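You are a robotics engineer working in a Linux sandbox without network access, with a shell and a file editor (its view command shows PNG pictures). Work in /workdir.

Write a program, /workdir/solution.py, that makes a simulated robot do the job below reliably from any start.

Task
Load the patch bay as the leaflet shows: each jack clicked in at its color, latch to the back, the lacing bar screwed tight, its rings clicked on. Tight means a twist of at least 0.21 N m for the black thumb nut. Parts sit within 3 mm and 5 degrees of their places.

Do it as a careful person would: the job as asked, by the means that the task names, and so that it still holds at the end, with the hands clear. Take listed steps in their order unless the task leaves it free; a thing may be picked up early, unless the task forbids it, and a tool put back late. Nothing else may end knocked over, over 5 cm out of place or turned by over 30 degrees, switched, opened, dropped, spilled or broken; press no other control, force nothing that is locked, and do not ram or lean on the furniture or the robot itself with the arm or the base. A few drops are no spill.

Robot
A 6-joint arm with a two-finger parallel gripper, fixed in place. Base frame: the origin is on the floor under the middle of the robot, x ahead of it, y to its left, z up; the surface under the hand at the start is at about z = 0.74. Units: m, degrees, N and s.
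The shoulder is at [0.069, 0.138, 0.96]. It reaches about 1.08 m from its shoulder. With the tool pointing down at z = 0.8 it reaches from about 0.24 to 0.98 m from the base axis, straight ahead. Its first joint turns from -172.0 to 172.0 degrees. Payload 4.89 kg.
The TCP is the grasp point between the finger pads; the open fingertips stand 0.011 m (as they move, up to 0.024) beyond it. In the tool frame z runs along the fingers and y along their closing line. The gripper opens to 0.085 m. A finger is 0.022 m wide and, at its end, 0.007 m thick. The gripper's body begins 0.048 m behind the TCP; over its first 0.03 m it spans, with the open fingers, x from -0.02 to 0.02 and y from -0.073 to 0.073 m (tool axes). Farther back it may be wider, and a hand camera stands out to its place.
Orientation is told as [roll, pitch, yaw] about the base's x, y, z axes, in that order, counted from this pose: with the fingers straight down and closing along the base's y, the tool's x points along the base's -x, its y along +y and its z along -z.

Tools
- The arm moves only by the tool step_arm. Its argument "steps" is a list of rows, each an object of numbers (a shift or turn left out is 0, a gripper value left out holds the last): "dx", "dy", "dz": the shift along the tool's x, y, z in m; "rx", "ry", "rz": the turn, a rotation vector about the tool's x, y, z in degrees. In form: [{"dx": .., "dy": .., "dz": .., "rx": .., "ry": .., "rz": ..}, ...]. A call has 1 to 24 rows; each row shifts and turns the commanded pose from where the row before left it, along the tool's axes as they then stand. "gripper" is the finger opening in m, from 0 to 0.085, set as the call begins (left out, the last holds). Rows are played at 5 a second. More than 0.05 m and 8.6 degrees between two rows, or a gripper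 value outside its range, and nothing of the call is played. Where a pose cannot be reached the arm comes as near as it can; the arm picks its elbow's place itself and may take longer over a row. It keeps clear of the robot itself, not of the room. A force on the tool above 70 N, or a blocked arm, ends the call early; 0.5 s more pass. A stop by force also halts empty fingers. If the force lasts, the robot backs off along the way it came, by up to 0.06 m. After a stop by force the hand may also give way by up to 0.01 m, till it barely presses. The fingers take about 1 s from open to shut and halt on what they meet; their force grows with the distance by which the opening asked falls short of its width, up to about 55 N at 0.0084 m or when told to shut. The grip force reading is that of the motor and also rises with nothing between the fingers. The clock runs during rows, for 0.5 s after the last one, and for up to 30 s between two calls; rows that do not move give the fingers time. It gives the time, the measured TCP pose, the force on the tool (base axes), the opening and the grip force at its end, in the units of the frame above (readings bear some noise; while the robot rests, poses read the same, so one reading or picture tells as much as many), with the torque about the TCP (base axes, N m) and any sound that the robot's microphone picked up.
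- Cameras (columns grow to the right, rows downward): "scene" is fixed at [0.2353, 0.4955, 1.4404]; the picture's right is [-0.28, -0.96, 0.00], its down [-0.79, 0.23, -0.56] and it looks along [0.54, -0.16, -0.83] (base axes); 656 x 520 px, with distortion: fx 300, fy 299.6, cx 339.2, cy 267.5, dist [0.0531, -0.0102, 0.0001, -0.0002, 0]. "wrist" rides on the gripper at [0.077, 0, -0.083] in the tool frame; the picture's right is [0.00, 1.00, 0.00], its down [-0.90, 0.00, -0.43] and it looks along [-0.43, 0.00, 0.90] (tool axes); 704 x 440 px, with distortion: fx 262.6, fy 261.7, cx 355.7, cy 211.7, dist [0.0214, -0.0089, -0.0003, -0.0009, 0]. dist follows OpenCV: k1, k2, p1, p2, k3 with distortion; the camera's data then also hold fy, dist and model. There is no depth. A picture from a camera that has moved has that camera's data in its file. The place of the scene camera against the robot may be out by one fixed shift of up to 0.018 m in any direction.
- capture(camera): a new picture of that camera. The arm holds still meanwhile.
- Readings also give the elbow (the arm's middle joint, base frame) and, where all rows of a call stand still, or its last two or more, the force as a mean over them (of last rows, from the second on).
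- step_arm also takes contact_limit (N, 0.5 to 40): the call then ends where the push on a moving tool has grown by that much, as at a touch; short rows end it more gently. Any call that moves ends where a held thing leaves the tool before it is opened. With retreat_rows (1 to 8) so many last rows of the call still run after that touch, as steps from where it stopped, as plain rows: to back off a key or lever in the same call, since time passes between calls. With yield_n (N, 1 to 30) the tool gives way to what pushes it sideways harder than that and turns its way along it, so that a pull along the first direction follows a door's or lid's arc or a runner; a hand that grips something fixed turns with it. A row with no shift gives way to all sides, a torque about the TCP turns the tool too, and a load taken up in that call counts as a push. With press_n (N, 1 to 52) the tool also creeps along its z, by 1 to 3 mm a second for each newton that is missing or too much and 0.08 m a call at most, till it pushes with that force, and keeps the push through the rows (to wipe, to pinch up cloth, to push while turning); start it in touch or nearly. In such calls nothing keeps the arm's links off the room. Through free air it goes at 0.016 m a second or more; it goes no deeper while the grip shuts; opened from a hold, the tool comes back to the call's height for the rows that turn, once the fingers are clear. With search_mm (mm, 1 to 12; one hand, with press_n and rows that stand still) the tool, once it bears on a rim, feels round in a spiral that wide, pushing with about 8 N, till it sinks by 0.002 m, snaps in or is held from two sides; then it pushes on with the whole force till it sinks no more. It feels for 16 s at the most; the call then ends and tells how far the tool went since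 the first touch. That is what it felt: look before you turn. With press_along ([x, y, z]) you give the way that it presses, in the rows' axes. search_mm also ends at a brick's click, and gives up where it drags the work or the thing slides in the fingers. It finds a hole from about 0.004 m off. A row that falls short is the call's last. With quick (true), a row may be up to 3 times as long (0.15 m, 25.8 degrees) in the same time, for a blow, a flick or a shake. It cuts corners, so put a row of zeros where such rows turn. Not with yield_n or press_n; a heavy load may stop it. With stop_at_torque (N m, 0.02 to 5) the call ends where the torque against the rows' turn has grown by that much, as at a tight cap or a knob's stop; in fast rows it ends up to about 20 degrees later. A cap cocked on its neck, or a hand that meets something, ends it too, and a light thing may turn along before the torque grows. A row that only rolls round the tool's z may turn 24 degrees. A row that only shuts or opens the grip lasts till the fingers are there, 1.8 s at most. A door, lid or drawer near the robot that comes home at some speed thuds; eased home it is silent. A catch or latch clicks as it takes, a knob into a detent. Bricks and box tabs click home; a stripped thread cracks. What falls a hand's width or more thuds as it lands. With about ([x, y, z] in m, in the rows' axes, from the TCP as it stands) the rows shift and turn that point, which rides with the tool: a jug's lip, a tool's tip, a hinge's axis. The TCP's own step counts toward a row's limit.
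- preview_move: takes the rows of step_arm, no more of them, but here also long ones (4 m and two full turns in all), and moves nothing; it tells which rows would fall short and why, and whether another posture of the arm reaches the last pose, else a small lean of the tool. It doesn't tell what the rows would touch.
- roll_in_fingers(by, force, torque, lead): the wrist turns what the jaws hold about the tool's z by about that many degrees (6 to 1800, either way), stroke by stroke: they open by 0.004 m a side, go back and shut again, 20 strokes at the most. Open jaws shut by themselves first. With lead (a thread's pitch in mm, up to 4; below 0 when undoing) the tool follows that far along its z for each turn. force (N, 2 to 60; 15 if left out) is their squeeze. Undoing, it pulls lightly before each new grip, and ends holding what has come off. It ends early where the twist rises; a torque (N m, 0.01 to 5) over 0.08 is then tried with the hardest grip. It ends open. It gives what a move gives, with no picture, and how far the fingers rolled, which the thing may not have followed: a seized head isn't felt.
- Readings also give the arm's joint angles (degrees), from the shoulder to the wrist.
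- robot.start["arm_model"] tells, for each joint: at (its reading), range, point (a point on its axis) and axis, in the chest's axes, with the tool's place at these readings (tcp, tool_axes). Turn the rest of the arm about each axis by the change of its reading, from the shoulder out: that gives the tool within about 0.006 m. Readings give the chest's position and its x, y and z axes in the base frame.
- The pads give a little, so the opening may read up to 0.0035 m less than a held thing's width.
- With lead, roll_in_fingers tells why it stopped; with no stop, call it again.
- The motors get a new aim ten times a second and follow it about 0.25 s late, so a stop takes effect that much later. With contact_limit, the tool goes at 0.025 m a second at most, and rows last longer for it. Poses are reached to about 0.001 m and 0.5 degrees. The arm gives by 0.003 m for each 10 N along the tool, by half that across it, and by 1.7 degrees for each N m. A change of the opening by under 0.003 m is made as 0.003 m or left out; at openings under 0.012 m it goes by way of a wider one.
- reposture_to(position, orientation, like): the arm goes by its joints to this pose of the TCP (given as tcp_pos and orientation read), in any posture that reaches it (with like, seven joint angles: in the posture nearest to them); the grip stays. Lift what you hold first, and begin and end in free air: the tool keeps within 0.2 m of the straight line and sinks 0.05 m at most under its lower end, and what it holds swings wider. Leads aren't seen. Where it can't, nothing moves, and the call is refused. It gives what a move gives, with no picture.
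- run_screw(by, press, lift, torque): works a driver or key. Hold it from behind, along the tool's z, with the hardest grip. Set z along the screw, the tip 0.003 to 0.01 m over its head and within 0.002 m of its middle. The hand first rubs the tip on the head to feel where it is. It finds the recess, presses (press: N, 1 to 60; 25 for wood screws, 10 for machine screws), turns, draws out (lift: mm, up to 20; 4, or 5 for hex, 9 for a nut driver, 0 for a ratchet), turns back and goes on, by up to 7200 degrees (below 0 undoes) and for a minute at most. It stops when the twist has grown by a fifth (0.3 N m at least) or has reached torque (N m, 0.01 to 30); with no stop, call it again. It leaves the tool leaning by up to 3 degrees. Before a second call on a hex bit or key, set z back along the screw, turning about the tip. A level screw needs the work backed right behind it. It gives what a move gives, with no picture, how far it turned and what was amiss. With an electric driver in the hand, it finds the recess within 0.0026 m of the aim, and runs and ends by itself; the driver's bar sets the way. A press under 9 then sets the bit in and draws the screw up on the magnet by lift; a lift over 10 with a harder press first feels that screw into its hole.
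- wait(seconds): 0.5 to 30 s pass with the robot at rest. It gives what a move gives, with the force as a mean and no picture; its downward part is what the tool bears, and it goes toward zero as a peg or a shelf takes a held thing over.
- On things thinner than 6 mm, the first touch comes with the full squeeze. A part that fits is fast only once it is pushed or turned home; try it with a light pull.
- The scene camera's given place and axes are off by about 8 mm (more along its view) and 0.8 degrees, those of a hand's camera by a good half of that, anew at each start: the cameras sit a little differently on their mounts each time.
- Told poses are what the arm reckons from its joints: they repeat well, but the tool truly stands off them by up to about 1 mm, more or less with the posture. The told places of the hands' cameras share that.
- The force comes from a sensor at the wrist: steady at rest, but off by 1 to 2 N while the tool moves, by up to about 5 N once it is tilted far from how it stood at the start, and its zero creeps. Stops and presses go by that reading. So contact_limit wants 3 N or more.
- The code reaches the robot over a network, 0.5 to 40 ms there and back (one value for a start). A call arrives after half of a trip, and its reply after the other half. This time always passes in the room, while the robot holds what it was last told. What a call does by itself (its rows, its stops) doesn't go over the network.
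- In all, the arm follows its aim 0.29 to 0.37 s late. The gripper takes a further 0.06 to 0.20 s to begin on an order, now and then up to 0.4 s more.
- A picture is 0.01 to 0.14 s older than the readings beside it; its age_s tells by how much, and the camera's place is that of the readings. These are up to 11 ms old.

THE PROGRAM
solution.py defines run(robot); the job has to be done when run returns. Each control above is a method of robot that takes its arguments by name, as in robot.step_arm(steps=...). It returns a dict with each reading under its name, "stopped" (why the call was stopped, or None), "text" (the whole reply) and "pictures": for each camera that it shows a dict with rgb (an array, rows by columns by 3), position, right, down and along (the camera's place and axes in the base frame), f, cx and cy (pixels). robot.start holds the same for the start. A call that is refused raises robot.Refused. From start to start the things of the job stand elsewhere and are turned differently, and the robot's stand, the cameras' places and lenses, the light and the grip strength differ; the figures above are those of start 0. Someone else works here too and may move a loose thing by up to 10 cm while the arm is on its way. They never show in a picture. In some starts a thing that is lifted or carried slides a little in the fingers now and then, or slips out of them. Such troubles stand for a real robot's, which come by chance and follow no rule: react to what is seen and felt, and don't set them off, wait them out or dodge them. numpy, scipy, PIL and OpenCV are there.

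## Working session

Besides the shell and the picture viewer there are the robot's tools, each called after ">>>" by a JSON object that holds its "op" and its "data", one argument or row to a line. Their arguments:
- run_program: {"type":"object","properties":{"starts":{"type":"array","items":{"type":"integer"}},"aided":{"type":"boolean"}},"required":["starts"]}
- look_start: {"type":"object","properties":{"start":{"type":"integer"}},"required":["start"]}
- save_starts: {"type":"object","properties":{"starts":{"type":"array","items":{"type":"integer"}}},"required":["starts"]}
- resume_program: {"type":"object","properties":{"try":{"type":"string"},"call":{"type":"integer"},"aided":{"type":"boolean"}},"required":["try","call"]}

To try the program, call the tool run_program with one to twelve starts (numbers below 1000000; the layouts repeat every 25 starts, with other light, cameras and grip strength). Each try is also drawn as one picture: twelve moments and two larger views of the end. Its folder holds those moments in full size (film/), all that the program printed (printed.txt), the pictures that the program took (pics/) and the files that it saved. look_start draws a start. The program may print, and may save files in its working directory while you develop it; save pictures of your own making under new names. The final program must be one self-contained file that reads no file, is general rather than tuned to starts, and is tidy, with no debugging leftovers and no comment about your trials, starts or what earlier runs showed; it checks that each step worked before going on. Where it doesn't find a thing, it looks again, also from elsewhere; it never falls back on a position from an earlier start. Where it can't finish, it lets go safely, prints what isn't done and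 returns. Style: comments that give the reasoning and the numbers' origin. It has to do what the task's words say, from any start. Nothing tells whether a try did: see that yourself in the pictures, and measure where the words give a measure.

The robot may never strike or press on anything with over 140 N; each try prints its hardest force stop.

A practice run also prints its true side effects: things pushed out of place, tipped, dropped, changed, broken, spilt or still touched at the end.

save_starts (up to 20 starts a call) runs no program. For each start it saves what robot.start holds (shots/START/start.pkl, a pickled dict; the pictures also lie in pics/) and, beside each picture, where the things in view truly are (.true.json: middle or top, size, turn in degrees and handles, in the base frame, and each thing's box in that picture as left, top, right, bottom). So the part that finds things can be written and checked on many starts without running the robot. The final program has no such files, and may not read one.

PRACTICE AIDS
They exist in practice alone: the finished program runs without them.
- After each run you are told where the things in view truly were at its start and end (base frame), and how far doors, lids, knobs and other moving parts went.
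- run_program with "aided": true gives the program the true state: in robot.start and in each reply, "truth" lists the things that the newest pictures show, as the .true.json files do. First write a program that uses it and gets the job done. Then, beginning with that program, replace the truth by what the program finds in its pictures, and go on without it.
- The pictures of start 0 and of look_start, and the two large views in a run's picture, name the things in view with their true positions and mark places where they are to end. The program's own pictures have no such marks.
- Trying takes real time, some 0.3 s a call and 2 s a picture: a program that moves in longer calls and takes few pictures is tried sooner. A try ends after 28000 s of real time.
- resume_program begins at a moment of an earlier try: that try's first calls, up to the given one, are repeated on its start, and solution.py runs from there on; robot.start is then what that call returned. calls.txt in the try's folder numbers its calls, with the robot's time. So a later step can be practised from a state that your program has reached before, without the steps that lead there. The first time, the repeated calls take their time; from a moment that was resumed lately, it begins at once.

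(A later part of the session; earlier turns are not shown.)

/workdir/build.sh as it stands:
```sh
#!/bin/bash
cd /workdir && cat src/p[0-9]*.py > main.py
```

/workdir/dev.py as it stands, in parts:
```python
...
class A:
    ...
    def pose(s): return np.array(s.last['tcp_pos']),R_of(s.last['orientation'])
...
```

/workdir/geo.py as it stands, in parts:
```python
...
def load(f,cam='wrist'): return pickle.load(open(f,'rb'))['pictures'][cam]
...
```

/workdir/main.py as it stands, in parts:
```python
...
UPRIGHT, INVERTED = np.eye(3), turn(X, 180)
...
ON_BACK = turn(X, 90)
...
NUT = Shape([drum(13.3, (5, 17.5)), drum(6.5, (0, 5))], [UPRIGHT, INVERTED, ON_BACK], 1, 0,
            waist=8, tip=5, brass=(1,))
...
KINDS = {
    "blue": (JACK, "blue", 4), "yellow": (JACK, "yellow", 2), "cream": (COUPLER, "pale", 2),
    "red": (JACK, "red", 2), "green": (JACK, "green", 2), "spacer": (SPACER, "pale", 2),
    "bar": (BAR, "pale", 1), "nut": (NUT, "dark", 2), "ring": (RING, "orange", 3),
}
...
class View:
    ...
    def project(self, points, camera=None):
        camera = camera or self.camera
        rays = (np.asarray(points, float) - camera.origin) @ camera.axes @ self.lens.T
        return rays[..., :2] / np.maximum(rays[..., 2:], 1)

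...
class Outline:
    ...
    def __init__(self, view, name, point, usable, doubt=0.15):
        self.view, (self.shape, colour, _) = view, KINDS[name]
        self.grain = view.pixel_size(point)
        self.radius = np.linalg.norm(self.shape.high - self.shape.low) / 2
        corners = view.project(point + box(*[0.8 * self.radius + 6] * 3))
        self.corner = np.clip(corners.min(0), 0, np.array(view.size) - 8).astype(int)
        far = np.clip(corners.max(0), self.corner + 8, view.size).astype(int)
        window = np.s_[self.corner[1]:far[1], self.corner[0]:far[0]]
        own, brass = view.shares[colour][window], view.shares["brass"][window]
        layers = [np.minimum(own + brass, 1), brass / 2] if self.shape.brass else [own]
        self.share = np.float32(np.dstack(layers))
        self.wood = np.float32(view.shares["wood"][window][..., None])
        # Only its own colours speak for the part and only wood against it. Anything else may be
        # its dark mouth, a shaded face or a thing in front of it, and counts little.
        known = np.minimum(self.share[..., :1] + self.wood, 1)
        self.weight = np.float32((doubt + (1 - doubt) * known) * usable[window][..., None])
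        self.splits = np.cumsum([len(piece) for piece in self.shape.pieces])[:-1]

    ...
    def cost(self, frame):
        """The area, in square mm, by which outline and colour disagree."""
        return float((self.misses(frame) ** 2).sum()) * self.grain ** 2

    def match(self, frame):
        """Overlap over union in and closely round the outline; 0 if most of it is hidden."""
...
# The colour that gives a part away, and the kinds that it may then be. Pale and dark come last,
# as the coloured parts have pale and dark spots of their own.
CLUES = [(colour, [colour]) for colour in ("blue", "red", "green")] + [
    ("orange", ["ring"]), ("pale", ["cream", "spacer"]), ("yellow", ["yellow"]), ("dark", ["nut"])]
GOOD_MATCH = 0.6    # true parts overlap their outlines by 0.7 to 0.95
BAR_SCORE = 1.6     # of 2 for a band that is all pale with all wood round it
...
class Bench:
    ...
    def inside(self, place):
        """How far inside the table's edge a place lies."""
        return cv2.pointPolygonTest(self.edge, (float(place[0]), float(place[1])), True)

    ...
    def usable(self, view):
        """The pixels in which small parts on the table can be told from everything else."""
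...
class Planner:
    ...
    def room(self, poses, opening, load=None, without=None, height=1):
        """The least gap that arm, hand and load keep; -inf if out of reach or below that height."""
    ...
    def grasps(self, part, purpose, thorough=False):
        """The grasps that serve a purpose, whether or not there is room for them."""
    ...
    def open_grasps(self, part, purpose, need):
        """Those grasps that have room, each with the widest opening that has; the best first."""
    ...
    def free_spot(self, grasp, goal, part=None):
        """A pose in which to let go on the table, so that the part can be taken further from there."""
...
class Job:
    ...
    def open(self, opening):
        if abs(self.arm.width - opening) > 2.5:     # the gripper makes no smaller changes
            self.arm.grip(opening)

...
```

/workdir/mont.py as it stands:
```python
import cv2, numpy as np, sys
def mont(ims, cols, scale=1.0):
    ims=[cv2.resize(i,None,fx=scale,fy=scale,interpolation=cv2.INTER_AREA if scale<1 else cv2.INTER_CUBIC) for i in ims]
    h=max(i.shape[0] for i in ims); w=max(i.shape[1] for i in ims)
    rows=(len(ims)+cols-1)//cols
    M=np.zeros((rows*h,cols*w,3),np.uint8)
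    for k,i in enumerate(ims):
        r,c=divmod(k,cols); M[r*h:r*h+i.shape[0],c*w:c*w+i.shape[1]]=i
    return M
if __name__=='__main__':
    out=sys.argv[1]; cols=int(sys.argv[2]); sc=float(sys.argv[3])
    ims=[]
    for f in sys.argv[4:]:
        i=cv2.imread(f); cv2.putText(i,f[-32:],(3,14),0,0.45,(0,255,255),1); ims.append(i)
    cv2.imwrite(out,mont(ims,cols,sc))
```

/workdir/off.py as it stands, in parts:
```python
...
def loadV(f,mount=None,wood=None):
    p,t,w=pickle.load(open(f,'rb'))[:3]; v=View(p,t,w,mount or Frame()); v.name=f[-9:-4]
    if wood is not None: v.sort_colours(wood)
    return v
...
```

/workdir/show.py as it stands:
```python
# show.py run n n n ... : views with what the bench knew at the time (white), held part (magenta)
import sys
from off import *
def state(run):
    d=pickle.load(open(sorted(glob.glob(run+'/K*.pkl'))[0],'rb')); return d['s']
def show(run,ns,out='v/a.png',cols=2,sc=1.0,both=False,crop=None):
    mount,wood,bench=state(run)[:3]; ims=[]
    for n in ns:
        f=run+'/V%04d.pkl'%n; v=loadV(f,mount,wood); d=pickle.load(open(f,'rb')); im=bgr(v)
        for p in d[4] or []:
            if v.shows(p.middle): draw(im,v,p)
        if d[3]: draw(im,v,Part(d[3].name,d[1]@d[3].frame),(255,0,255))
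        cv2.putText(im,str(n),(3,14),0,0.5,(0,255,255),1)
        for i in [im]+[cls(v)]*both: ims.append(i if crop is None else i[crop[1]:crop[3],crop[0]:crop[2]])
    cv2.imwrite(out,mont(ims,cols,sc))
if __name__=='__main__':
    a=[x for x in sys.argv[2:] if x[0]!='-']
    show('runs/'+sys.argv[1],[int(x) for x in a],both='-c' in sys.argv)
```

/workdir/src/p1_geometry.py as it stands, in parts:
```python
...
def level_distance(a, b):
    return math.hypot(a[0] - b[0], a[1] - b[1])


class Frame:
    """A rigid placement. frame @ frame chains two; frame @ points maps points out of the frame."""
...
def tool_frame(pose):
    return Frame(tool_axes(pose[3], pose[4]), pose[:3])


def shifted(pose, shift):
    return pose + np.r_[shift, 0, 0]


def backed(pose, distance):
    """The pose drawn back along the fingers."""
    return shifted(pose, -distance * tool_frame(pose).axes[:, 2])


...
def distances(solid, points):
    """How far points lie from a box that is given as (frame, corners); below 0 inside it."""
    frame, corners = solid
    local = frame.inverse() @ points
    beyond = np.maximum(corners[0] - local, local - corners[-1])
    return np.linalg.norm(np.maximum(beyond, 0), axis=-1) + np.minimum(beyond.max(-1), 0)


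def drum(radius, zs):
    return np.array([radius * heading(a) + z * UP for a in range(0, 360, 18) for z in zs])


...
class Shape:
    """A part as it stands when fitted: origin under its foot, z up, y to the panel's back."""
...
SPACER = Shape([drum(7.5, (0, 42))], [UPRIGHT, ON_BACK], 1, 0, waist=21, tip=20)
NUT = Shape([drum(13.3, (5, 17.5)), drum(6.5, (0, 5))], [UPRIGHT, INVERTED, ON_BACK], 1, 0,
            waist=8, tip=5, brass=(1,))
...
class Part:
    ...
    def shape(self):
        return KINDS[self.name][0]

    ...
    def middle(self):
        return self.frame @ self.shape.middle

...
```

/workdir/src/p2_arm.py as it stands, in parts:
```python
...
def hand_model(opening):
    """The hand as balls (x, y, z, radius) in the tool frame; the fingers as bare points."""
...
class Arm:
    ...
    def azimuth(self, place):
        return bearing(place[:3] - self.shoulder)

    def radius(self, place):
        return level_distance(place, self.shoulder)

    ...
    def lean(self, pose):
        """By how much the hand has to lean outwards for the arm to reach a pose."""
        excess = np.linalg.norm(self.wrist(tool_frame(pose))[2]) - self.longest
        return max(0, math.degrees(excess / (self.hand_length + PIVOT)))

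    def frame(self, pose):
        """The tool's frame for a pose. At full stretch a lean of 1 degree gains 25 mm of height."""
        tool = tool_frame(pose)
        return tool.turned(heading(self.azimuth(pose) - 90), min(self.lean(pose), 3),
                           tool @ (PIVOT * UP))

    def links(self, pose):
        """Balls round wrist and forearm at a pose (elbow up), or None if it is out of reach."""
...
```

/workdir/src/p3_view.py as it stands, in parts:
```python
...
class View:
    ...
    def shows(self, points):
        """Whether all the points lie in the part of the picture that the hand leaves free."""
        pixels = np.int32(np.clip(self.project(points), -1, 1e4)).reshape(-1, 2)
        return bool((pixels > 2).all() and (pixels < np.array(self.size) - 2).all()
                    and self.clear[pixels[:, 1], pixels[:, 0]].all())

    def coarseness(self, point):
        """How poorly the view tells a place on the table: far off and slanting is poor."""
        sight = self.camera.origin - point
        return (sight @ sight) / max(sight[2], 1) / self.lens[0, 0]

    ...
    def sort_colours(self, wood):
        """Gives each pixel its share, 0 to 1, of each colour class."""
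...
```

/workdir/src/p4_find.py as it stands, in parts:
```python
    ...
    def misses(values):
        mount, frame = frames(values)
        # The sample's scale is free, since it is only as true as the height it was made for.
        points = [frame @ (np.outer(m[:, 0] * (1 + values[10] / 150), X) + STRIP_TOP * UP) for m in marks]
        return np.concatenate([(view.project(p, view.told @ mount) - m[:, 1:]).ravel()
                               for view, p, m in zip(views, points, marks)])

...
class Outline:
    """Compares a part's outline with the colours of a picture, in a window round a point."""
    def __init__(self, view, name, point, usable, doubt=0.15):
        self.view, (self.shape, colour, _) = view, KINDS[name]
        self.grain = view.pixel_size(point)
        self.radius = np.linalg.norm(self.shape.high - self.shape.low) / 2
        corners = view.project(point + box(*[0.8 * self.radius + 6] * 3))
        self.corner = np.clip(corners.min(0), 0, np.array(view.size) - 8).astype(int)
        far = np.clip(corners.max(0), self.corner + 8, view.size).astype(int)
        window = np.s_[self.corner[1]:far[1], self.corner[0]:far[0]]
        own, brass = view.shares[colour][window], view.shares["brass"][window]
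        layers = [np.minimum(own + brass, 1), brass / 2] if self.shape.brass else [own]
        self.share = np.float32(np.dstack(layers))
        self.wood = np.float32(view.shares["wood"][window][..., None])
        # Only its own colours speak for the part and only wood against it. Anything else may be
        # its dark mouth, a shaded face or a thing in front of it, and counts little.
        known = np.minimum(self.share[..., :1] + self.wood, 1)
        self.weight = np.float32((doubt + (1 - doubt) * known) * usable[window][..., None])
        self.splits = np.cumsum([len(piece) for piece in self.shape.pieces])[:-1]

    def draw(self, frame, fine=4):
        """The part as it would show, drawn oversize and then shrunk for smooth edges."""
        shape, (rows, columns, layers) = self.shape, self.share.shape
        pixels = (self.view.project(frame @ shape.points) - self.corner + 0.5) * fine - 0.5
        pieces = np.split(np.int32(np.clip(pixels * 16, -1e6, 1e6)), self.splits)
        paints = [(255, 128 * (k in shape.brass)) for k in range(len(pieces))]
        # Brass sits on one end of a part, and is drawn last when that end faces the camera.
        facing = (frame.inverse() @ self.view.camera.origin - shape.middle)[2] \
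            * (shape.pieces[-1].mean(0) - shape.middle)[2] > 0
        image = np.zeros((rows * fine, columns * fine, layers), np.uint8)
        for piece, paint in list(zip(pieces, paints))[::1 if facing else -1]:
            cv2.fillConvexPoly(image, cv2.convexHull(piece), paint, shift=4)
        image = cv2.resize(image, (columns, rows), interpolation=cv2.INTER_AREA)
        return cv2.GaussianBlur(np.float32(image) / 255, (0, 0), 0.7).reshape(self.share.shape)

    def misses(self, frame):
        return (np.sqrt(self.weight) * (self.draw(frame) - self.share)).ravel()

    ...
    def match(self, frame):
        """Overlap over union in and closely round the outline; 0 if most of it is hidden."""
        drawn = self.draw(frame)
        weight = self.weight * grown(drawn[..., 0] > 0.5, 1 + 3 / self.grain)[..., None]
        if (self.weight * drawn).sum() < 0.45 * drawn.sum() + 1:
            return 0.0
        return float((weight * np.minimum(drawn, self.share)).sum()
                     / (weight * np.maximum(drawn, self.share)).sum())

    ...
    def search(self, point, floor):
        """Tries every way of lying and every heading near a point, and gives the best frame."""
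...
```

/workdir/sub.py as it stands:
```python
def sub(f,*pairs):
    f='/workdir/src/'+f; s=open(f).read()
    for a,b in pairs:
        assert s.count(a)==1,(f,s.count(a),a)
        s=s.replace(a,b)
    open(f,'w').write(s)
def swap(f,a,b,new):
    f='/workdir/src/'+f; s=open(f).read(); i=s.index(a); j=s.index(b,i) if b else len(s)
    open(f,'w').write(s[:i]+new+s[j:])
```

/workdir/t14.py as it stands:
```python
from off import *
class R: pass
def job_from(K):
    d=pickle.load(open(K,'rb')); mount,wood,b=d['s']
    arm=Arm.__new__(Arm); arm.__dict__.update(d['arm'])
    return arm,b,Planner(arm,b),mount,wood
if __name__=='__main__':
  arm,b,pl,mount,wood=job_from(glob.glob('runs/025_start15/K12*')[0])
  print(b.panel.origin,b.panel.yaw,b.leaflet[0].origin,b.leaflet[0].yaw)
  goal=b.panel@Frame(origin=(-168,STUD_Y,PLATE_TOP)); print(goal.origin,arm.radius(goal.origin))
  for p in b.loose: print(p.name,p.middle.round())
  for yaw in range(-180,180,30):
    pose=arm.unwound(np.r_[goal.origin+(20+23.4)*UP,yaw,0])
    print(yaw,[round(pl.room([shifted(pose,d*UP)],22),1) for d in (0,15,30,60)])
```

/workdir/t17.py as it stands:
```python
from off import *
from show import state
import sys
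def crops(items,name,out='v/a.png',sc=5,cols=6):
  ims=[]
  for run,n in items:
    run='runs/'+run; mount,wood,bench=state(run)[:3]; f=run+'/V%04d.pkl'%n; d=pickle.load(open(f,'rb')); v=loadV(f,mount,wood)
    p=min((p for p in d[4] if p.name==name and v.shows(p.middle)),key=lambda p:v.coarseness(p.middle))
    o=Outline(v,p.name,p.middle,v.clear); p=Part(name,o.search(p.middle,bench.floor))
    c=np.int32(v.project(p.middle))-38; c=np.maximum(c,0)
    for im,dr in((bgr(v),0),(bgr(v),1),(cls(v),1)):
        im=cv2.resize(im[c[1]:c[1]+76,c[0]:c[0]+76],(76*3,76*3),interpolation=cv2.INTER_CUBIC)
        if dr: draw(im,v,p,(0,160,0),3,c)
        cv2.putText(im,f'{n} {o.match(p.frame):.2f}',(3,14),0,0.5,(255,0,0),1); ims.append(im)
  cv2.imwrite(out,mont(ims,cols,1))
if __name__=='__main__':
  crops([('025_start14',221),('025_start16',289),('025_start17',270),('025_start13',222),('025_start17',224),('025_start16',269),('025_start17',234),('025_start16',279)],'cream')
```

```bash
cd /workdir; L(){ grep -v '^   #' runs/$1/log.txt | sed -n "$2" | cut -c1-130; }; L 026_start7 '/step 16/,/caught/p;/step 19/,$p' | grep -v stroke; echo; L 026_start9 '/step 17/,/step 18/p' | head -50
```

```text
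[480] == step 16 nut t 1037.3 real 995
[485] pick nut stand [568.6 453.8 765.6  53.  -45. ] 39 width 28.1 [-0.2  0.   0.2]
[487] put [570.9 466.6 766.8  32.6  45. ] 4.2
[494] pick nut stand [573.6 462.7 765.6  30.2  45. ] 39 width 26.0 [ 0.4  0.  -0.2]
[496] put [549.5 452.9 766.8  32.6 -45. ] -0.7
[503] pick nut stand [547.9 448.5 765.6  41.8 -45. ] 39 width 27.1 [ 0.3 -0.  -0. ]
[505] put [556.7 452.5 766.8  32.5  45. ] 2.6
[512] pick nut stand [555.8 454.5 765.6  42.   45. ] 39 width 27.1 [-0.   0.   0.1]
[514] put [549.5 452.9 766.8  32.6 -45. ] -0.7
[521] pick nut stand [546.3 452.2 765.6  29.9 -45. ] 39 width 26.0 [ 0.  -0.  -0.4]
[523] put [556.7 452.5 766.8  32.5  45. ] 2.6
[530] pick nut stand [557.  452.3 765.6  30.1  45. ] 39 width 26.0 [ 0.2 -0.   0.6]
[532] put [549.5 452.9 766.8  32.6 -45. ] -0.3
[539] pick nut stand [547.2 450.5 765.6  31.3 -45. ] 39 width 26.0 [ 0.3 -0.  -0.2]
[541] put [556.7 452.5 766.8  32.5  45. ] 1.9
[548] pick nut stand [557.3 451.3 765.6  29.9  45. ] 39 width 26.0 [-0.1  0.   0.3]
[550] put [535.3 438.9 766.8  32.5 -45. ] -0.6
[552] !! nut 2 of 2: the part could not be brought into the right grip; trying again
[558] pick nut stand [529.6 443.9 765.6   5.5 -45. ] 39 width 28.1 [ 0.3  0.  -0.5]
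[560] put [544.5 432.1 766.8   2.4  45. ] 3.3
[567] pick nut stand [544.7 428.5 765.6   5.3  45. ] 39 width 26.0 [ 0.3 -0.  -0.5]
[569] put [519.1 431.  766.8   2.4 -45. ] -1.1
[576] pick nut fit [532.3 432.3 767.5   2.6   0. ] 39 width 26.0 [ 0.4 -0.   0.2]
[580] touch 12.1 [168.1  50.9 125.2]
[582] caught 5.9
[671] == step 19 ring t 1482.1 real 1430
[671] !! ring 3 of 3: there is no room to take the part; trying again
[684] pick ring shift [ 87.1 961.8 766.   45.5 -15. ] 46 width 34.0 [0.8 0.  0.1]
[687] put [ 59.2 835.  766.  -70.5 -15. ] 0.6
[694] pick ring stand [ 68.7 810.9 765.1 -70.1  45. ] 46 width 34.0 [-0.3 -0.  -0.1]
[696] put [ 53.1 817.3 767.9 -10.5 -44.9] -0.2
[704] pick ring fit [ 67.6 814.5 772.7  78.5   0. ] 36 width 23.6 [-0.1  0.   0.5]
[707] touch 5.5 [100.   50.2 115.1]
[708] search False 2.6 [ 99.7  50.5 112.2]
[709] press 38 True 1.2

[501] == step 17 ring t 1133.6 real 1102
[507] pick ring shift [448.9 415.5 763.5  46.4   0. ] 56 width 43.7 [ 0.3  0.  -0.1]
[509] put [453.7 410.6 763.5  66.2   0. ] 0.1
[516] pick ring shift [453.1 409.7 763.5  66.6   0. ] 56 width 43.7 [0.4 0.  0.3]
[518] put [453.7 410.6 763.5  66.2   0. ] 0.4
[525] pick ring shift [453.5 410.8 763.5  66.2   0. ] 56 width 43.7 [-0.5  0.   0.2]
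[527] put [453.7 410.6 763.5  66.2   0. ] 0.1
[534] pick ring shift [454.4 410.8 763.5  65.3   0. ] 56 width 43.7 [ 0.2 -0.   0.1]
[536] put [453.7 410.6 763.5  66.2   0. ] 0.4
[543] pick ring shift [453.4 410.2 763.5  66.2   0. ] 56 width 43.7 [0.7 0.  0.2]
[545] put [453.7 410.6 763.5  66.2   0. ] 0.3
[552] pick ring shift [454.2 409.6 763.5  65.9   0. ] 56 width 43.7 [-0.4 -0.   0.7]
[554] put [453.7 410.6 763.5  66.2   0. ] -0.3
[561] pick ring shift [454.5 411.  763.5  66.    0. ] 56 width 43.7 [-0.  -0.   0.5]
[563] put [453.7 410.6 763.5  66.2   0. ] 0.4
[570] pick ring shift [453.4 410.7 763.5  66.5   0. ] 56 width 43.7 [0.2 0.  0.3]
[572] put [453.7 410.6 763.5  66.2   0. ] 0.4
[574] !! ring 1 of 3: the part could not be brought into the right grip; trying again
[580] pick ring shift [453.7 410.5 763.5  66.    0. ] 56 width 43.7 [-0.5  0.  -0.2]
[582] put [453.7 410.6 763.5  66.2   0. ] -0.3
[589] pick ring shift [453.7 411.3 763.5  65.5   0. ] 56 width 43.7 [ 0.4  0.  -0.2]
[591] put [453.7 410.6 763.5  66.2   0. ] 0.0
[598] pick ring shift [453.9 409.5 763.5  66.    0. ] 56 width 43.7 [ 0.4 -0.   0.4]
[600] put [453.7 410.6 763.5  66.2   0. ] 0.6
[607] pick ring shift [453.4 409.9 763.5  66.5   0. ] 56 width 43.7 [0.  0.  0.2]
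[609] put [453.7 410.6 763.5  66.2   0. ] 0.3
[616] pick ring shift [453.7 410.5 763.5  66.5   0. ] 56 width 43.7 [0.2 0.  0.2]
[618] put [453.7 410.6 763.5  66.2   0. ] 0.2
[625] pick ring shift [453.9 410.2 763.5  65.6   0. ] 56 width 43.7 [-0.3  0.   0.3]
[627] put [453.7 410.6 763.5  66.2   0. ] 0.3
[634] pick ring shift [453.4 410.9 763.5  65.8   0. ] 56 width 43.7 [ 0.4  0.  -0.1]
[636] put [453.7 410.6 763.5  66.2   0. ] -0.2
[643] pick ring shift [453.7 410.4 763.5  65.7   0. ] 56 width 43.7 [-0.   0.   0.6]
[645] put [453.7 410.6 763.5  66.2   0. ] 0.5
[647] !! ring 1 of 3: the part could not be brought into the right grip; trying again
[654] pick ring shift [466.1 405.  764.7 155.2   0. ] 46 width 34.0 [ 0.1 -0.   0.1]
[656] put [479.  391.  764.7 154.2   0. ] -0.2
[664] pick ring stand [462.4 399.6 765.9 -25.6 -45. ] 46 width 34.0 [ 0.6  0.  -0.3]
[666] put [479.7 390.7 768.7 -25.8  44.9] -1.7
[674] pick ring fit [467.1 397.2 773.5  63.9   0. ] 36 width 23.7 [ 0.2  0.  -0. ]
[677] touch 2.5 [-100.3   49.8  111.5]
[678] search False 2.6 [-99.5  49.9 111.6]
[679] press 38 True 1.0
[682] == step 18 ring t 1462.7 real 1409
```

```bash
cd /workdir; cat > t18.py <<'E'
from t14 import *
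import sys
def why(K,name,goalx=(0,PORT_Y,JACK_SEAT),idx=None):
  arm,b,pl,mount,wood=job_from(glob.glob(K)[0])
  print('panel',b.panel.origin.round(),round(b.panel.yaw),'leaflet',b.leaflet[0].origin.round(),round(b.leaflet[0].yaw))
  for p in b.loose:
    if p.name!=name: continue
    print(p.name,p.middle.round(),p.frame.axes[:,2].round(2),'r',round(arm.radius(p.middle)),'az',round(arm.azimuth(p.middle)),'inside',round(b.inside(p.middle)))
    for purpose in('fit','stand','shift'):
      for g in pl.grasps(p,purpose):
        way=[backed(g.pose,d) for d in (0,8,16,30,APPROACH)]
        r=pl.room(way,g.width+4,without=p)
        if r>-8: print('  ',purpose,g.pose[3:].round(),round(g.width),'lean',round(arm.lean(shifted(g.pose,10*UP)),1),'room',round(r,1))
  return arm,b,pl
if __name__=='__main__': why(sys.argv[1],sys.argv[2])
E
python3 t18.py 'runs/026_start10/K07*' cream
```

```text
panel [762. 350. 740.] -90 leaflet [1017.  427.  740.] -86
cream [899. 553. 749.] [-0.98  0.21  0.  ] r 1004 az 33 inside 260
   stand [168.  32.] 23 lean 0 room -6.9
   shift [168.  30.] 23 lean 0 room -3.2
   shift [-102.   30.] 37 lean 0 room 0.4
   shift [-102.   45.] 37 lean 0 room -0.4
   shift [-12. -30.] 23 lean 0 room -3.2
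   shift [ 78. -30.] 37 lean 0 room 0.4
   shift [ 78. -45.] 37 lean 0 room -0.4
```

```bash
cd /workdir; python3 -c "
from show import *
import glob
def near(run,ns):
    fs=[int(f[-8:-4]) for f in sorted(glob.glob(run+'/V*.pkl'))]
    return [max(x for x in fs if x<=n) for n in ns]
ims=[]
for run,ns in (('runs/026_start7',(484,493,502,511)),('runs/026_start9',(506,515)),('runs/026_start10',(243,262))):
    n=near(run,ns); show(run,n,out='v/t.png',cols=1); im=cv2.imread('v/t.png'); h=im.shape[0]//len(n)
    ims+=[im[i*h:(i+1)*h][:330,100:600] for i in range(len(n))]; print(n)
cv2.imwrite('v/a.png',mont(ims,3,1))
" && echo ok
```

```text
[482, 491, 500, 509]
[504, 513]
[234, 262]
ok
```

View /workdir/v/a.png

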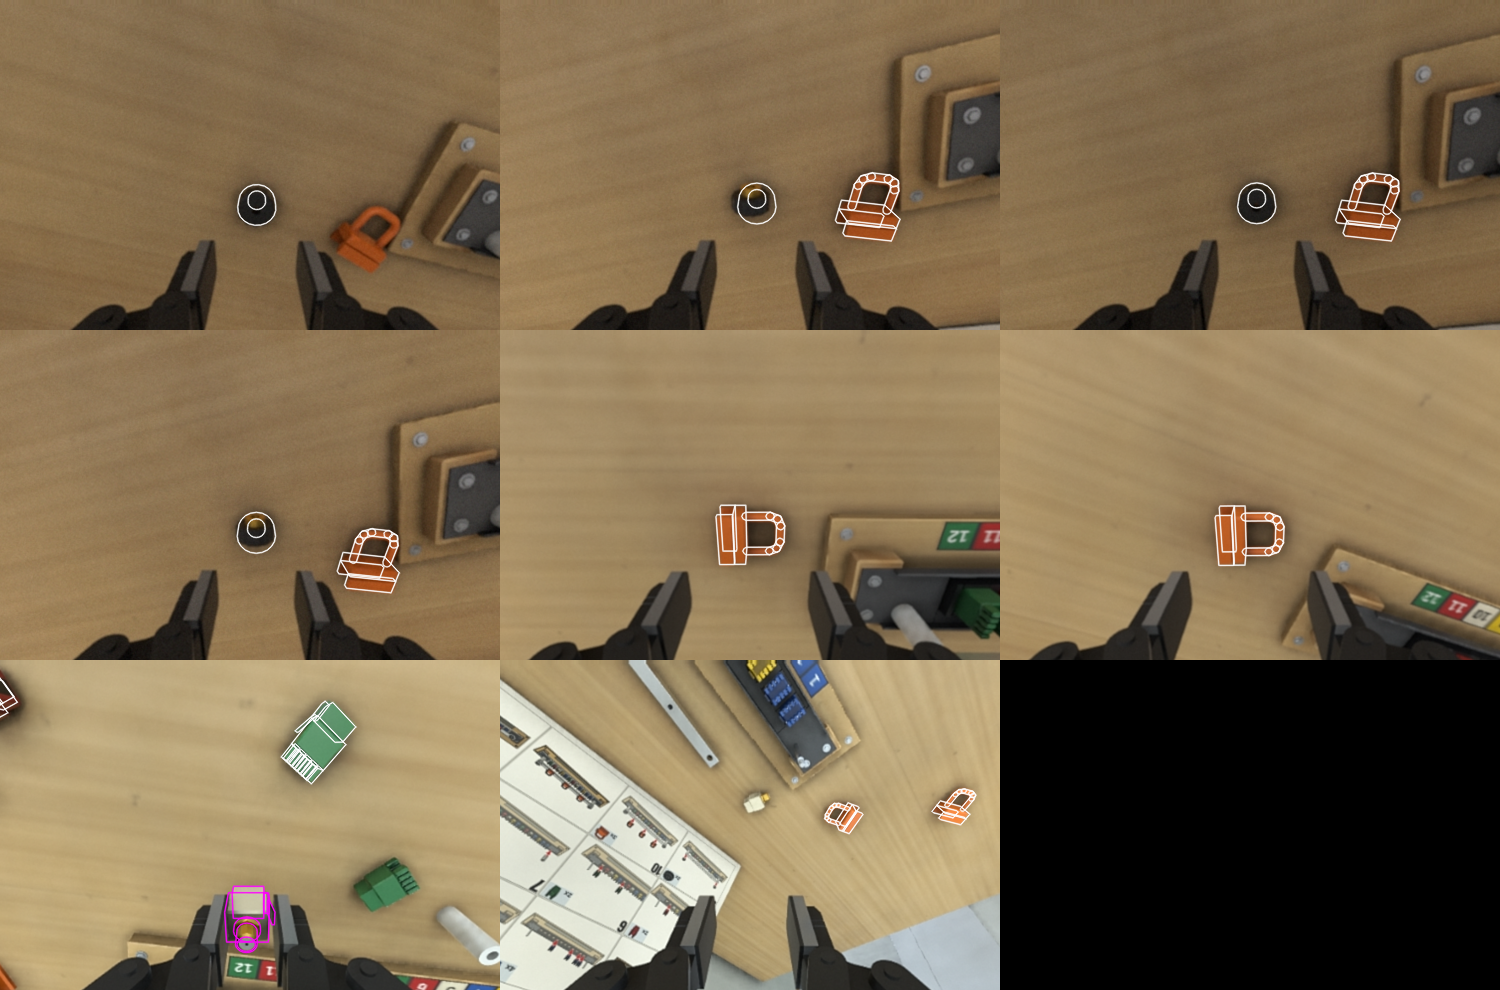

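```bash
cd /workdir; cat >> t18.py <<'E'
def limit(pl,pose,opening,without):
    hand=hand_model(round(opening)); links=pl.arm.links(pose)
    if links is None: return 'reach'
    c=np.vstack([tool_frame(pose)@hand[:,:3],links[:,:3]]); r=np.r_[hand[:,3],links[:,3]]
    b=pl.bench; names=['board','plate','stud','stud','leaflet','wall']+[p.name for p in b.loose+b.fitted if p is not without]
    sol=b.fixtures+[p.solid for p in b.loose+b.fitted if p is not without]
    D=np.array([distances(s,c)-r for s in sol]); i,j=np.unravel_index(D.argmin(),D.shape)
    return round(D.min(),1),names[i],(hand[j].round().tolist() if j<len(hand) else 'link%d'%(j-len(hand))),round((c[:,2]-r).min()-b.floor,1)
E
python3 - <<'E'
from t18 import *
arm,b,pl,_,_=job_from(glob.glob('runs/026_start10/K07*')[0])
p=[p for p in b.loose if p.name=='cream'][0]
for g in pl.grasps(p,'shift'):
    print(g.pose[3:].round(),round(arm.lean(shifted(g.pose,10*UP)),1),limit(pl,g.pose,g.width+4,p))
arm,b,pl,_,_=job_from(glob.glob('runs/026_start9/K17*')[0])
b.loose=pickle.load(open('runs/026_start9/V0522.pkl','rb'))[4]
p=min(b.loose,key=lambda p:level_distance(p.middle,(453,410)))
print(p.frame.axes.round(2),p.middle)
goal=b.panel@Frame(origin=(-100,STUD_Y,RING_SEAT))
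for g in pl.grasps(p,'stand'):
    print(g.pose[3:].round(),g.tilt,limit(pl,g.pose,g.width+4,p))
for g in pl.open_grasps(p,'stand',3)[:4]: print(g.pose[3:],pl.free_spot(g,goal,p))
E
```

```text
[168.   0.] 17.6 reach
[168.  15.] 7.4 reach
[168. -15.] 29.0 reach
[168.  30.] 0 (np.float64(2.0), 'stud', [0.0, 45.0, -75.0, 25.0], np.float64(2.3))
[168. -30.] 40.6 reach
[168.  45.] 0 (np.float64(-17.7), 'stud', [0.0, 45.0, -75.0, 25.0], np.float64(2.3))
[168. -45.] 52.1 reach
[-102.    0.] 16.9 reach
[-102.   15.] 6.6 reach
[-102.  -15.] 28.2 reach
[-102.   30.] 0 (np.float64(1.7), 'stud', [-7.0, -56.0, -52.0, 17.0], np.float64(2.4))
[-102.  -30.] 39.3 reach
[-102.   45.] 0 (np.float64(-0.4), 'stud', 'link3', np.float64(2.3))
[-102.  -45.] 50.3 reach
[-12.   0.] 17.6 reach
[-12.  15.] 29.0 reach
[-12. -15.] 7.4 reach
[-12.  30.] 40.6 reach
[-12. -30.] 0 (np.float64(2.0), 'stud', [0.0, -45.0, -75.0, 25.0], np.float64(2.3))
[-12.  45.] 52.1 reach
[-12. -45.] 0 (np.float64(-17.7), 'stud', [0.0, -45.0, -75.0, 25.0], np.float64(2.3))
[78.  0.] 16.9 reach
[78. 15.] 28.2 reach
[ 78. -15.] 6.6 reach
[78. 30.] 39.3 reach
[ 78. -30.] 0 (np.float64(1.7), 'stud', [7.0, 56.0, -52.0, 17.0], np.float64(2.4))
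[78. 45.] 50.3 reach
[ 78. -45.] 0 (np.float64(-0.4), 'stud', 'link3', np.float64(2.3))
[[-0.4   0.   -0.91]
 [-0.91 -0.    0.4 ]
 [-0.    1.    0.  ]] [453.32805368 410.61014551 752.45785457]
[156.  45.] -44.900000152308834 (np.float64(6.8), 'plate', [-7.0, -56.0, -52.0, 17.0], np.float64(2.2))
[156.  37.] -52.900000152308834 (np.float64(13.6), 'nut', [0.0, -45.0, -75.0, 25.0], np.float64(2.3))
[156.  53.] -36.900000152308834 (np.float64(-2.6), 'plate', [-7.0, -56.0, -52.0, 17.0], np.float64(2.2))
[156.  32.] -57.900000152308834 (np.float64(19.2), 'nut', [0.0, -45.0, -75.0, 25.0], np.float64(2.3))
[156.  58.] -31.900000152308834 (np.float64(-8.5), 'plate', [-7.0, -56.0, -52.0, 17.0], np.float64(2.2))
[-24. -45.] 44.900000152308834 (np.float64(6.8), 'plate', [7.0, 56.0, -52.0, 17.0], np.float64(2.2))
[-24. -37.] 52.900000152308834 (np.float64(13.6), 'nut', [0.0, 45.0, -75.0, 25.0], np.float64(2.3))
[-24. -53.] 36.900000152308834 (np.float64(-2.6), 'plate', [7.0, 56.0, -52.0, 17.0], np.float64(-6.9))
[156.2  32. ] None
```

```bash
cd /workdir; cat > e.py <<'E'
from sub import *
sub('p4_find.py',
('layers = [np.minimum(own + brass, 1), brass / 2] if','layers = [np.minimum(own + brass, 1), brass] if'),
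('(255, 128 * (k in shape.brass))','(255, 255 * (k in shape.brass))'),
('''        if (self.weight * drawn).sum() < 0.45 * drawn.sum() + 1:
            return 0.0
''','''        if (self.weight * drawn).sum() < 0.45 * drawn.sum() + 1:
            return 0.0
        weight = weight * (1, 0.5)[:drawn.shape[2]]     # bright brass can look just like wood
'''))
E
python3 e.py && ./build.sh; cat > t19.py <<'E'
from off import *
from show import state
import sys,dataclasses
for run in sorted(glob.glob('runs/026*')):
    mount,wood,bench=state(run)[:3]
    for f in sorted(glob.glob(run+'/V*.pkl')):
        d=pickle.load(open(f,'rb'))
        if not d[4] or d[3] or d[1].origin[2]>900: continue
        v=None
        for p in d[4]:
            if p.name!='nut' or p.astray: continue
            v=v or loadV(f,mount)
            if not v.shows(p.points) or v.coarseness(p.middle)>0.8: continue
            if not hasattr(v,'shares'): v.sort_colours(wood)
            out=[]
            for rest in NUT.rests:
                o=Outline(v,p.name,p.middle,v.clear); o.shape=dataclasses.replace(NUT,rests=[rest]); fr=o.search(p.middle,bench.floor)
                m=o.misses(fr).reshape(-1,2)
                out.append(((m**2).sum(0)*o.grain**2).round().astype(int).tolist())
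            print(run[9:],f[-8:-4],out)
E
python3 t19.py
```

```text
start0 0391 [[20, 6], [25, 125], [119, 55]]
start0 0400 [[53, 10], [34, 127], [52, 19]]
start0 0453 [[46, 6], [33, 132], [46, 15]]
start10 0053 [[6, 0], [14, 151], [158, 73]]
start10 0167 [[38, 10], [30, 146], [74, 24]]
start15 0533 [[21, 6], [21, 128], [114, 44]]
start15 0542 [[40, 7], [28, 134], [64, 14]]
start15 0596 [[51, 4], [32, 137], [44, 8]]
start15 0605 [[104, 149], [100, 220], [50, 44]]
start15 0614 [[48, 5], [27, 135], [53, 9]]
start17 0045 [[71, 6], [45, 168], [64, 19]]
start17 0110 [[54, 11], [35, 151], [91, 50]]
start17 0381 [[59, 12], [36, 146], [70, 33]]
start17 0430 [[39, 0], [28, 125], [76, 40]]
start17 0440 [[109, 130], [110, 197], [54, 33]]
start17 0449 [[57, 4], [33, 137], [49, 9]]
start17 0501 [[45, 8], [28, 132], [49, 13]]
start2 0069 [[15, 0], [18, 147], [117, 50]]
start2 0397 [[88, 14], [69, 106], [98, 20]]
start2 0448 [[42, 4], [26, 138], [54, 9]]
start7 0421 [[16, 7], [17, 130], [127, 52]]
start7 0431 [[94, 5], [88, 66], [92, 9]]
start7 0482 [[53, 0], [30, 142], [40, 7]]
start7 0491 [[122, 147], [122, 205], [65, 49]]
start7 0500 [[66, 7], [44, 132], [42, 14]]
start7 0509 [[126, 142], [130, 193], [66, 47]]
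start7 0518 [[72, 7], [49, 131], [42, 14]]
start7 0527 [[122, 150], [131, 201], [66, 51]]
start7 0536 [[66, 5], [42, 135], [46, 12]]
start7 0545 [[116, 154], [120, 206], [63, 52]]
start7 0555 [[59, 5], [37, 135], [46, 13]]
start7 0564 [[120, 167], [120, 213], [64, 61]]
start7 0573 [[50, 5], [29, 133], [46, 15]]
start9 0373 [[57, 4], [37, 139], [47, 11]]
start9 0382 [[11, 5], [12, 128], [129, 46]]
start9 0433 [[59, 7], [37, 133], [48, 15]]
start9 0442 [[113, 143], [122, 202], [53, 38]]
start9 0451 [[55, 4], [36, 137], [45, 11]]
```

```bash
cd /workdir; python3 -c "
from t17 import *
import dataclasses
M.KINDS['nut']=(dataclasses.replace(NUT,rests=[UPRIGHT]),'dark',2)
crops([('026_start7',482),('026_start7',500),('026_start17',430),('026_start9',433),('026_start2',397),('026_start7',431)],'nut',out='v/t.png')
M.KINDS['nut']=(dataclasses.replace(NUT,rests=[ON_BACK]),'dark',2)
crops([('026_start7',491),('026_start17',440),('026_start9',442),('026_start7',482)],'nut')
cv2.imwrite('v/a.png',np.vstack([cv2.imread('v/t.png'),cv2.imread('v/a.png')]))
" && echo ok
```

```text
ok
```

View /workdir/v/a.png

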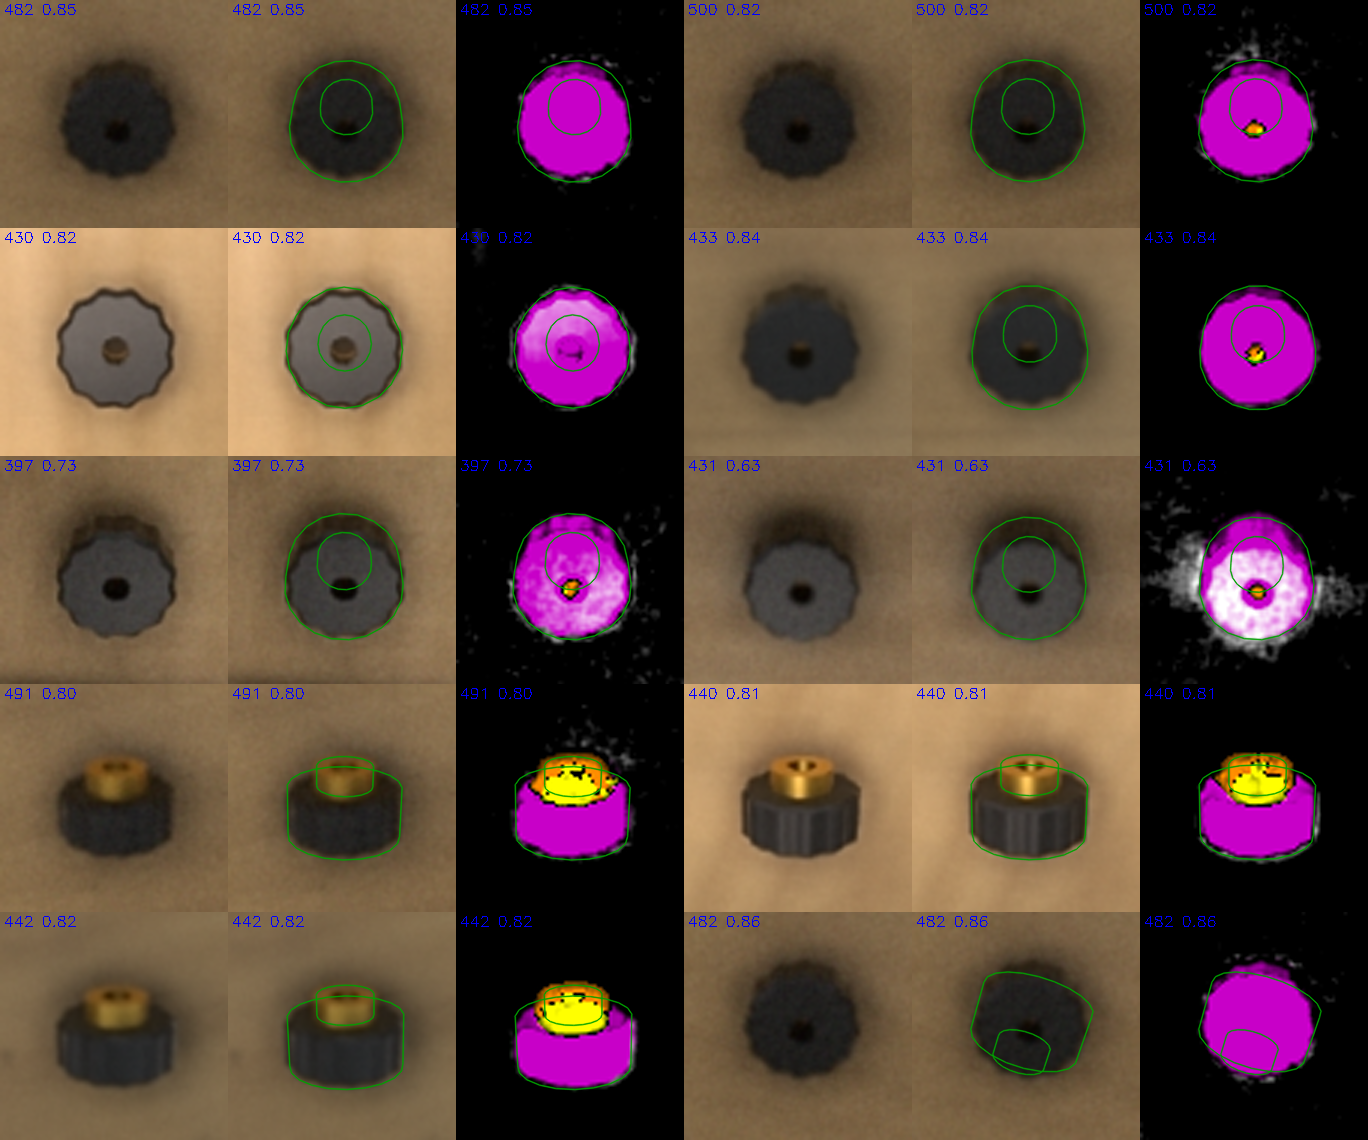

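```bash
cd /workdir; cat > t20.py <<'E'
from off import *
from show import state
import dataclasses
items=[('7',482,0),('7',500,0),('7',518,0),('17',430,0),('9',433,0),('0',400,0),('15',542,0),('2',448,0),('0',391,0),('7',491,2),('17',440,2),('9',442,2),('15',605,2)]
data=[]
for s,n,k in items:
    run='runs/026_start'+s; mount,wood,bench=state(run)[:3]; f=run+'/V%04d.pkl'%n; d=pickle.load(open(f,'rb')); v=loadV(f,mount,wood)
    p=min((p for p in d[4] if p.name=='nut' and v.shows(p.middle)),key=lambda p:v.coarseness(p.middle)); data.append((v,p,bench.floor,k))
for r,z0,z1 in ((13.3,5,17.5),(13,5,17.5),(12.7,5,17.5),(13,6,17.5),(13,5.5,16.5),(12.7,6,17.5),(13,7,18)):
    out=[]
    for v,p,floor,k in data:
        c=[]
        for rest in (UPRIGHT,ON_BACK):
            M.KINDS['nut']=(Shape([drum(r,(z0,z1)),drum(6.5,(0,z0))],[rest],1,0,8,5,(1,)),'dark',2)
            o=Outline(v,'nut',p.middle,v.clear); c.append(round(o.cost(o.search(p.middle,floor))))
        out.append('%d/%d'%tuple(c))
    print(r,z0,z1,*out)
E
python3 t20.py
```

```text
13.3 5 17.5 53/48 73/56 79/56 39/116 66/63 63/71 46/78 46/63 26/174 269/114 239/87 256/90 254/94
13 5 17.5 35/40 57/52 62/51 29/114 49/60 49/69 37/79 34/61 30/175 251/104 223/79 242/85 236/87
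12.7 5 17.5 23/38 45/52 49/49 26/111 38/64 40/71 33/81 28/63 39/180 238/97 209/73 231/82 225/83
13 6 17.5 30/51 51/65 56/63 28/131 45/73 45/85 35/92 31/74 29/198 245/86 216/61 236/64 230/69
13 5.5 16.5 24/52 45/62 50/61 27/126 39/76 40/87 33/97 28/77 31/202 239/81 210/58 230/63 224/69
12.7 6 17.5 19/52 41/66 43/63 26/131 34/79 37/87 33/97 27/78 39/203 232/81 204/57 226/64 219/67
13 7 18 30/66 50/80 55/77 29/149 44/87 44/96 35/105 30/88 28/209 243/81 214/58 234/56 228/63
```

```bash
cd /workdir; cp main.py main_old.py; cat > e.py <<'E'
from sub import *
sub('p1_geometry.py',
('NUT = Shape([drum(13.3, (5, 17.5)), drum(6.5, (0, 5))]','NUT = Shape([drum(13, (7, 18)), drum(6.5, (0, 7))]'))
sub('p4_find.py',
('''        self.weight = np.float32((doubt + (1 - doubt) * known) * usable[window][..., None])
''','''        self.share /= doubt + (1 - doubt) * known
        self.weight = np.float32((doubt + (1 - doubt) * known) * usable[window][..., None])
'''))
sub('p5_bench.py',
('''# as the coloured parts have pale and dark spots of their own.
CLUES = [(colour, [colour]) for colour in ("blue", "red", "green")] + [
    ("orange", ["ring"]), ("pale", ["cream", "spacer"]), ("yellow", ["yellow"]), ("dark", ["nut"])]
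''','''# as the coloured parts have pale and dark spots of their own. A nut's top can shine palely.
CLUES = [("blue", ["blue"]), ("red", ["red"]), ("green", ["green"]), ("orange", ["ring"]),
         ("pale", ["cream", "spacer", "nut"]), ("yellow", ["yellow"]), ("dark", ["nut"])]
'''))
E
python3 e.py && ./build.sh; cat > t21.py <<'E'
# old against new outline fit in the close views
from off import *
from show import state
import main_old as O, sys, collections
res=collections.defaultdict(list)
for run in sorted(glob.glob('runs/026*')):
    mount,wood,bench=state(run)[:3]
    for f in sorted(glob.glob(run+'/V*.pkl')):
        d=pickle.load(open(f,'rb'))
        if not d[4] or d[3] or d[1].origin[2]>900: continue
        v=loadV(f,mount)
        ps=[p for p in d[4] if not p.astray and p.name!='bar' and v.shows(p.points) and v.coarseness(p.middle)<0.8]
        if not ps: continue
        p=min(ps,key=lambda p:abs(v.project(p.middle)[0]-355)); v.sort_colours(wood)
        a=O.Outline(v,p.name,p.middle,v.clear); b=Outline(v,p.name,p.middle,v.clear)
        fa=a.search(p.middle,bench.floor); fb=b.search(p.middle,bench.floor)
        ang=np.degrees(np.arccos(np.clip((np.trace(fa.axes.T@fb.axes)-1)/2,-1,1))) if p.shape.period==360 else np.degrees(np.arccos(np.clip(fa.axes[:,2]@fb.axes[:,2],-1,1)))
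        res[p.name].append((a.match(fa),b.match(fb),level_distance(fa@p.shape.middle,fb@p.shape.middle),ang))
        if ang>20 or b.match(fb)<0.65: print(run[9:],f[-8:-4],p.name,np.round(res[p.name][-1],2),fa.axes[2].round(1),fb.axes[2].round(1),p.placed)
for k,r in res.items(): print(k,len(r),np.percentile(r,[0,10,50,90],axis=0).T.round(2).tolist())
E
python3 t21.py
```

```text
start10 0209 cream [0.59 0.59 0.05 0.18] [1. 0. 0.] [1. 0. 0.] False
start17 0618 ring [0.58 0.58 0.04 0.  ] [0. 1. 0.] [0. 1. 0.] False
start17 0620 ring [0.62 0.62 0.   0.  ] [0. 1. 0.] [0. 1. 0.] False
start7 0241 cream [0. 0. 0. 0.] [0. 0. 1.] [0. 0. 1.] False
start7 0482 nut [ 0.86  0.89  1.59 90.  ] [0. 1. 0.] [0. 0. 1.] False
start7 0500 nut [ 0.85  0.86  1.62 90.  ] [0. 1. 0.] [0. 0. 1.] True
start7 0518 nut [ 0.84  0.84  1.78 90.  ] [0. 1. 0.] [0. 0. 1.] True
start7 0536 nut [ 0.84  0.86  1.72 90.  ] [0. 1. 0.] [0. 0. 1.] True
start7 0555 nut [ 0.84  0.87  1.68 90.  ] [0. 1. 0.] [0. 0. 1.] True
blue 65 [[0.86, 0.89, 0.92, 0.94], [0.86, 0.89, 0.92, 0.94], [0.0, 0.0, 0.02, 0.04], [0.0, 0.0, 0.03, 0.15]]
yellow 27 [[0.66, 0.83, 0.9, 0.92], [0.66, 0.83, 0.9, 0.92], [0.0, 0.0, 0.0, 0.01], [0.0, 0.0, 0.0, 0.4]]
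cream 38 [[0.0, 0.7, 0.84, 0.88], [0.0, 0.7, 0.84, 0.88], [0.0, 0.01, 0.03, 0.07], [0.0, 0.01, 0.13, 0.42]]
red 26 [[0.78, 0.84, 0.89, 0.93], [0.78, 0.84, 0.89, 0.93], [0.0, 0.0, 0.01, 0.03], [0.0, 0.0, 0.02, 0.1]]
green 23 [[0.85, 0.89, 0.92, 0.94], [0.85, 0.89, 0.92, 0.94], [0.0, 0.0, 0.01, 0.03], [0.0, 0.0, 0.03, 0.26]]
spacer 14 [[0.88, 0.89, 0.93, 0.94], [0.89, 0.9, 0.93, 0.94], [0.0, 0.0, 0.0, 0.01], [0.0, 0.0, 0.0, 0.0]]
nut 32 [[0.63, 0.79, 0.84, 0.89], [0.75, 0.83, 0.88, 0.91], [0.04, 0.1, 0.45, 1.62], [0.0, 0.0, 0.0, 90.0]]
ring 66 [[0.58, 0.79, 0.85, 0.91], [0.58, 0.79, 0.85, 0.91], [0.0, 0.0, 0.01, 0.05], [0.0, 0.0, 0.0, 0.25]]
```

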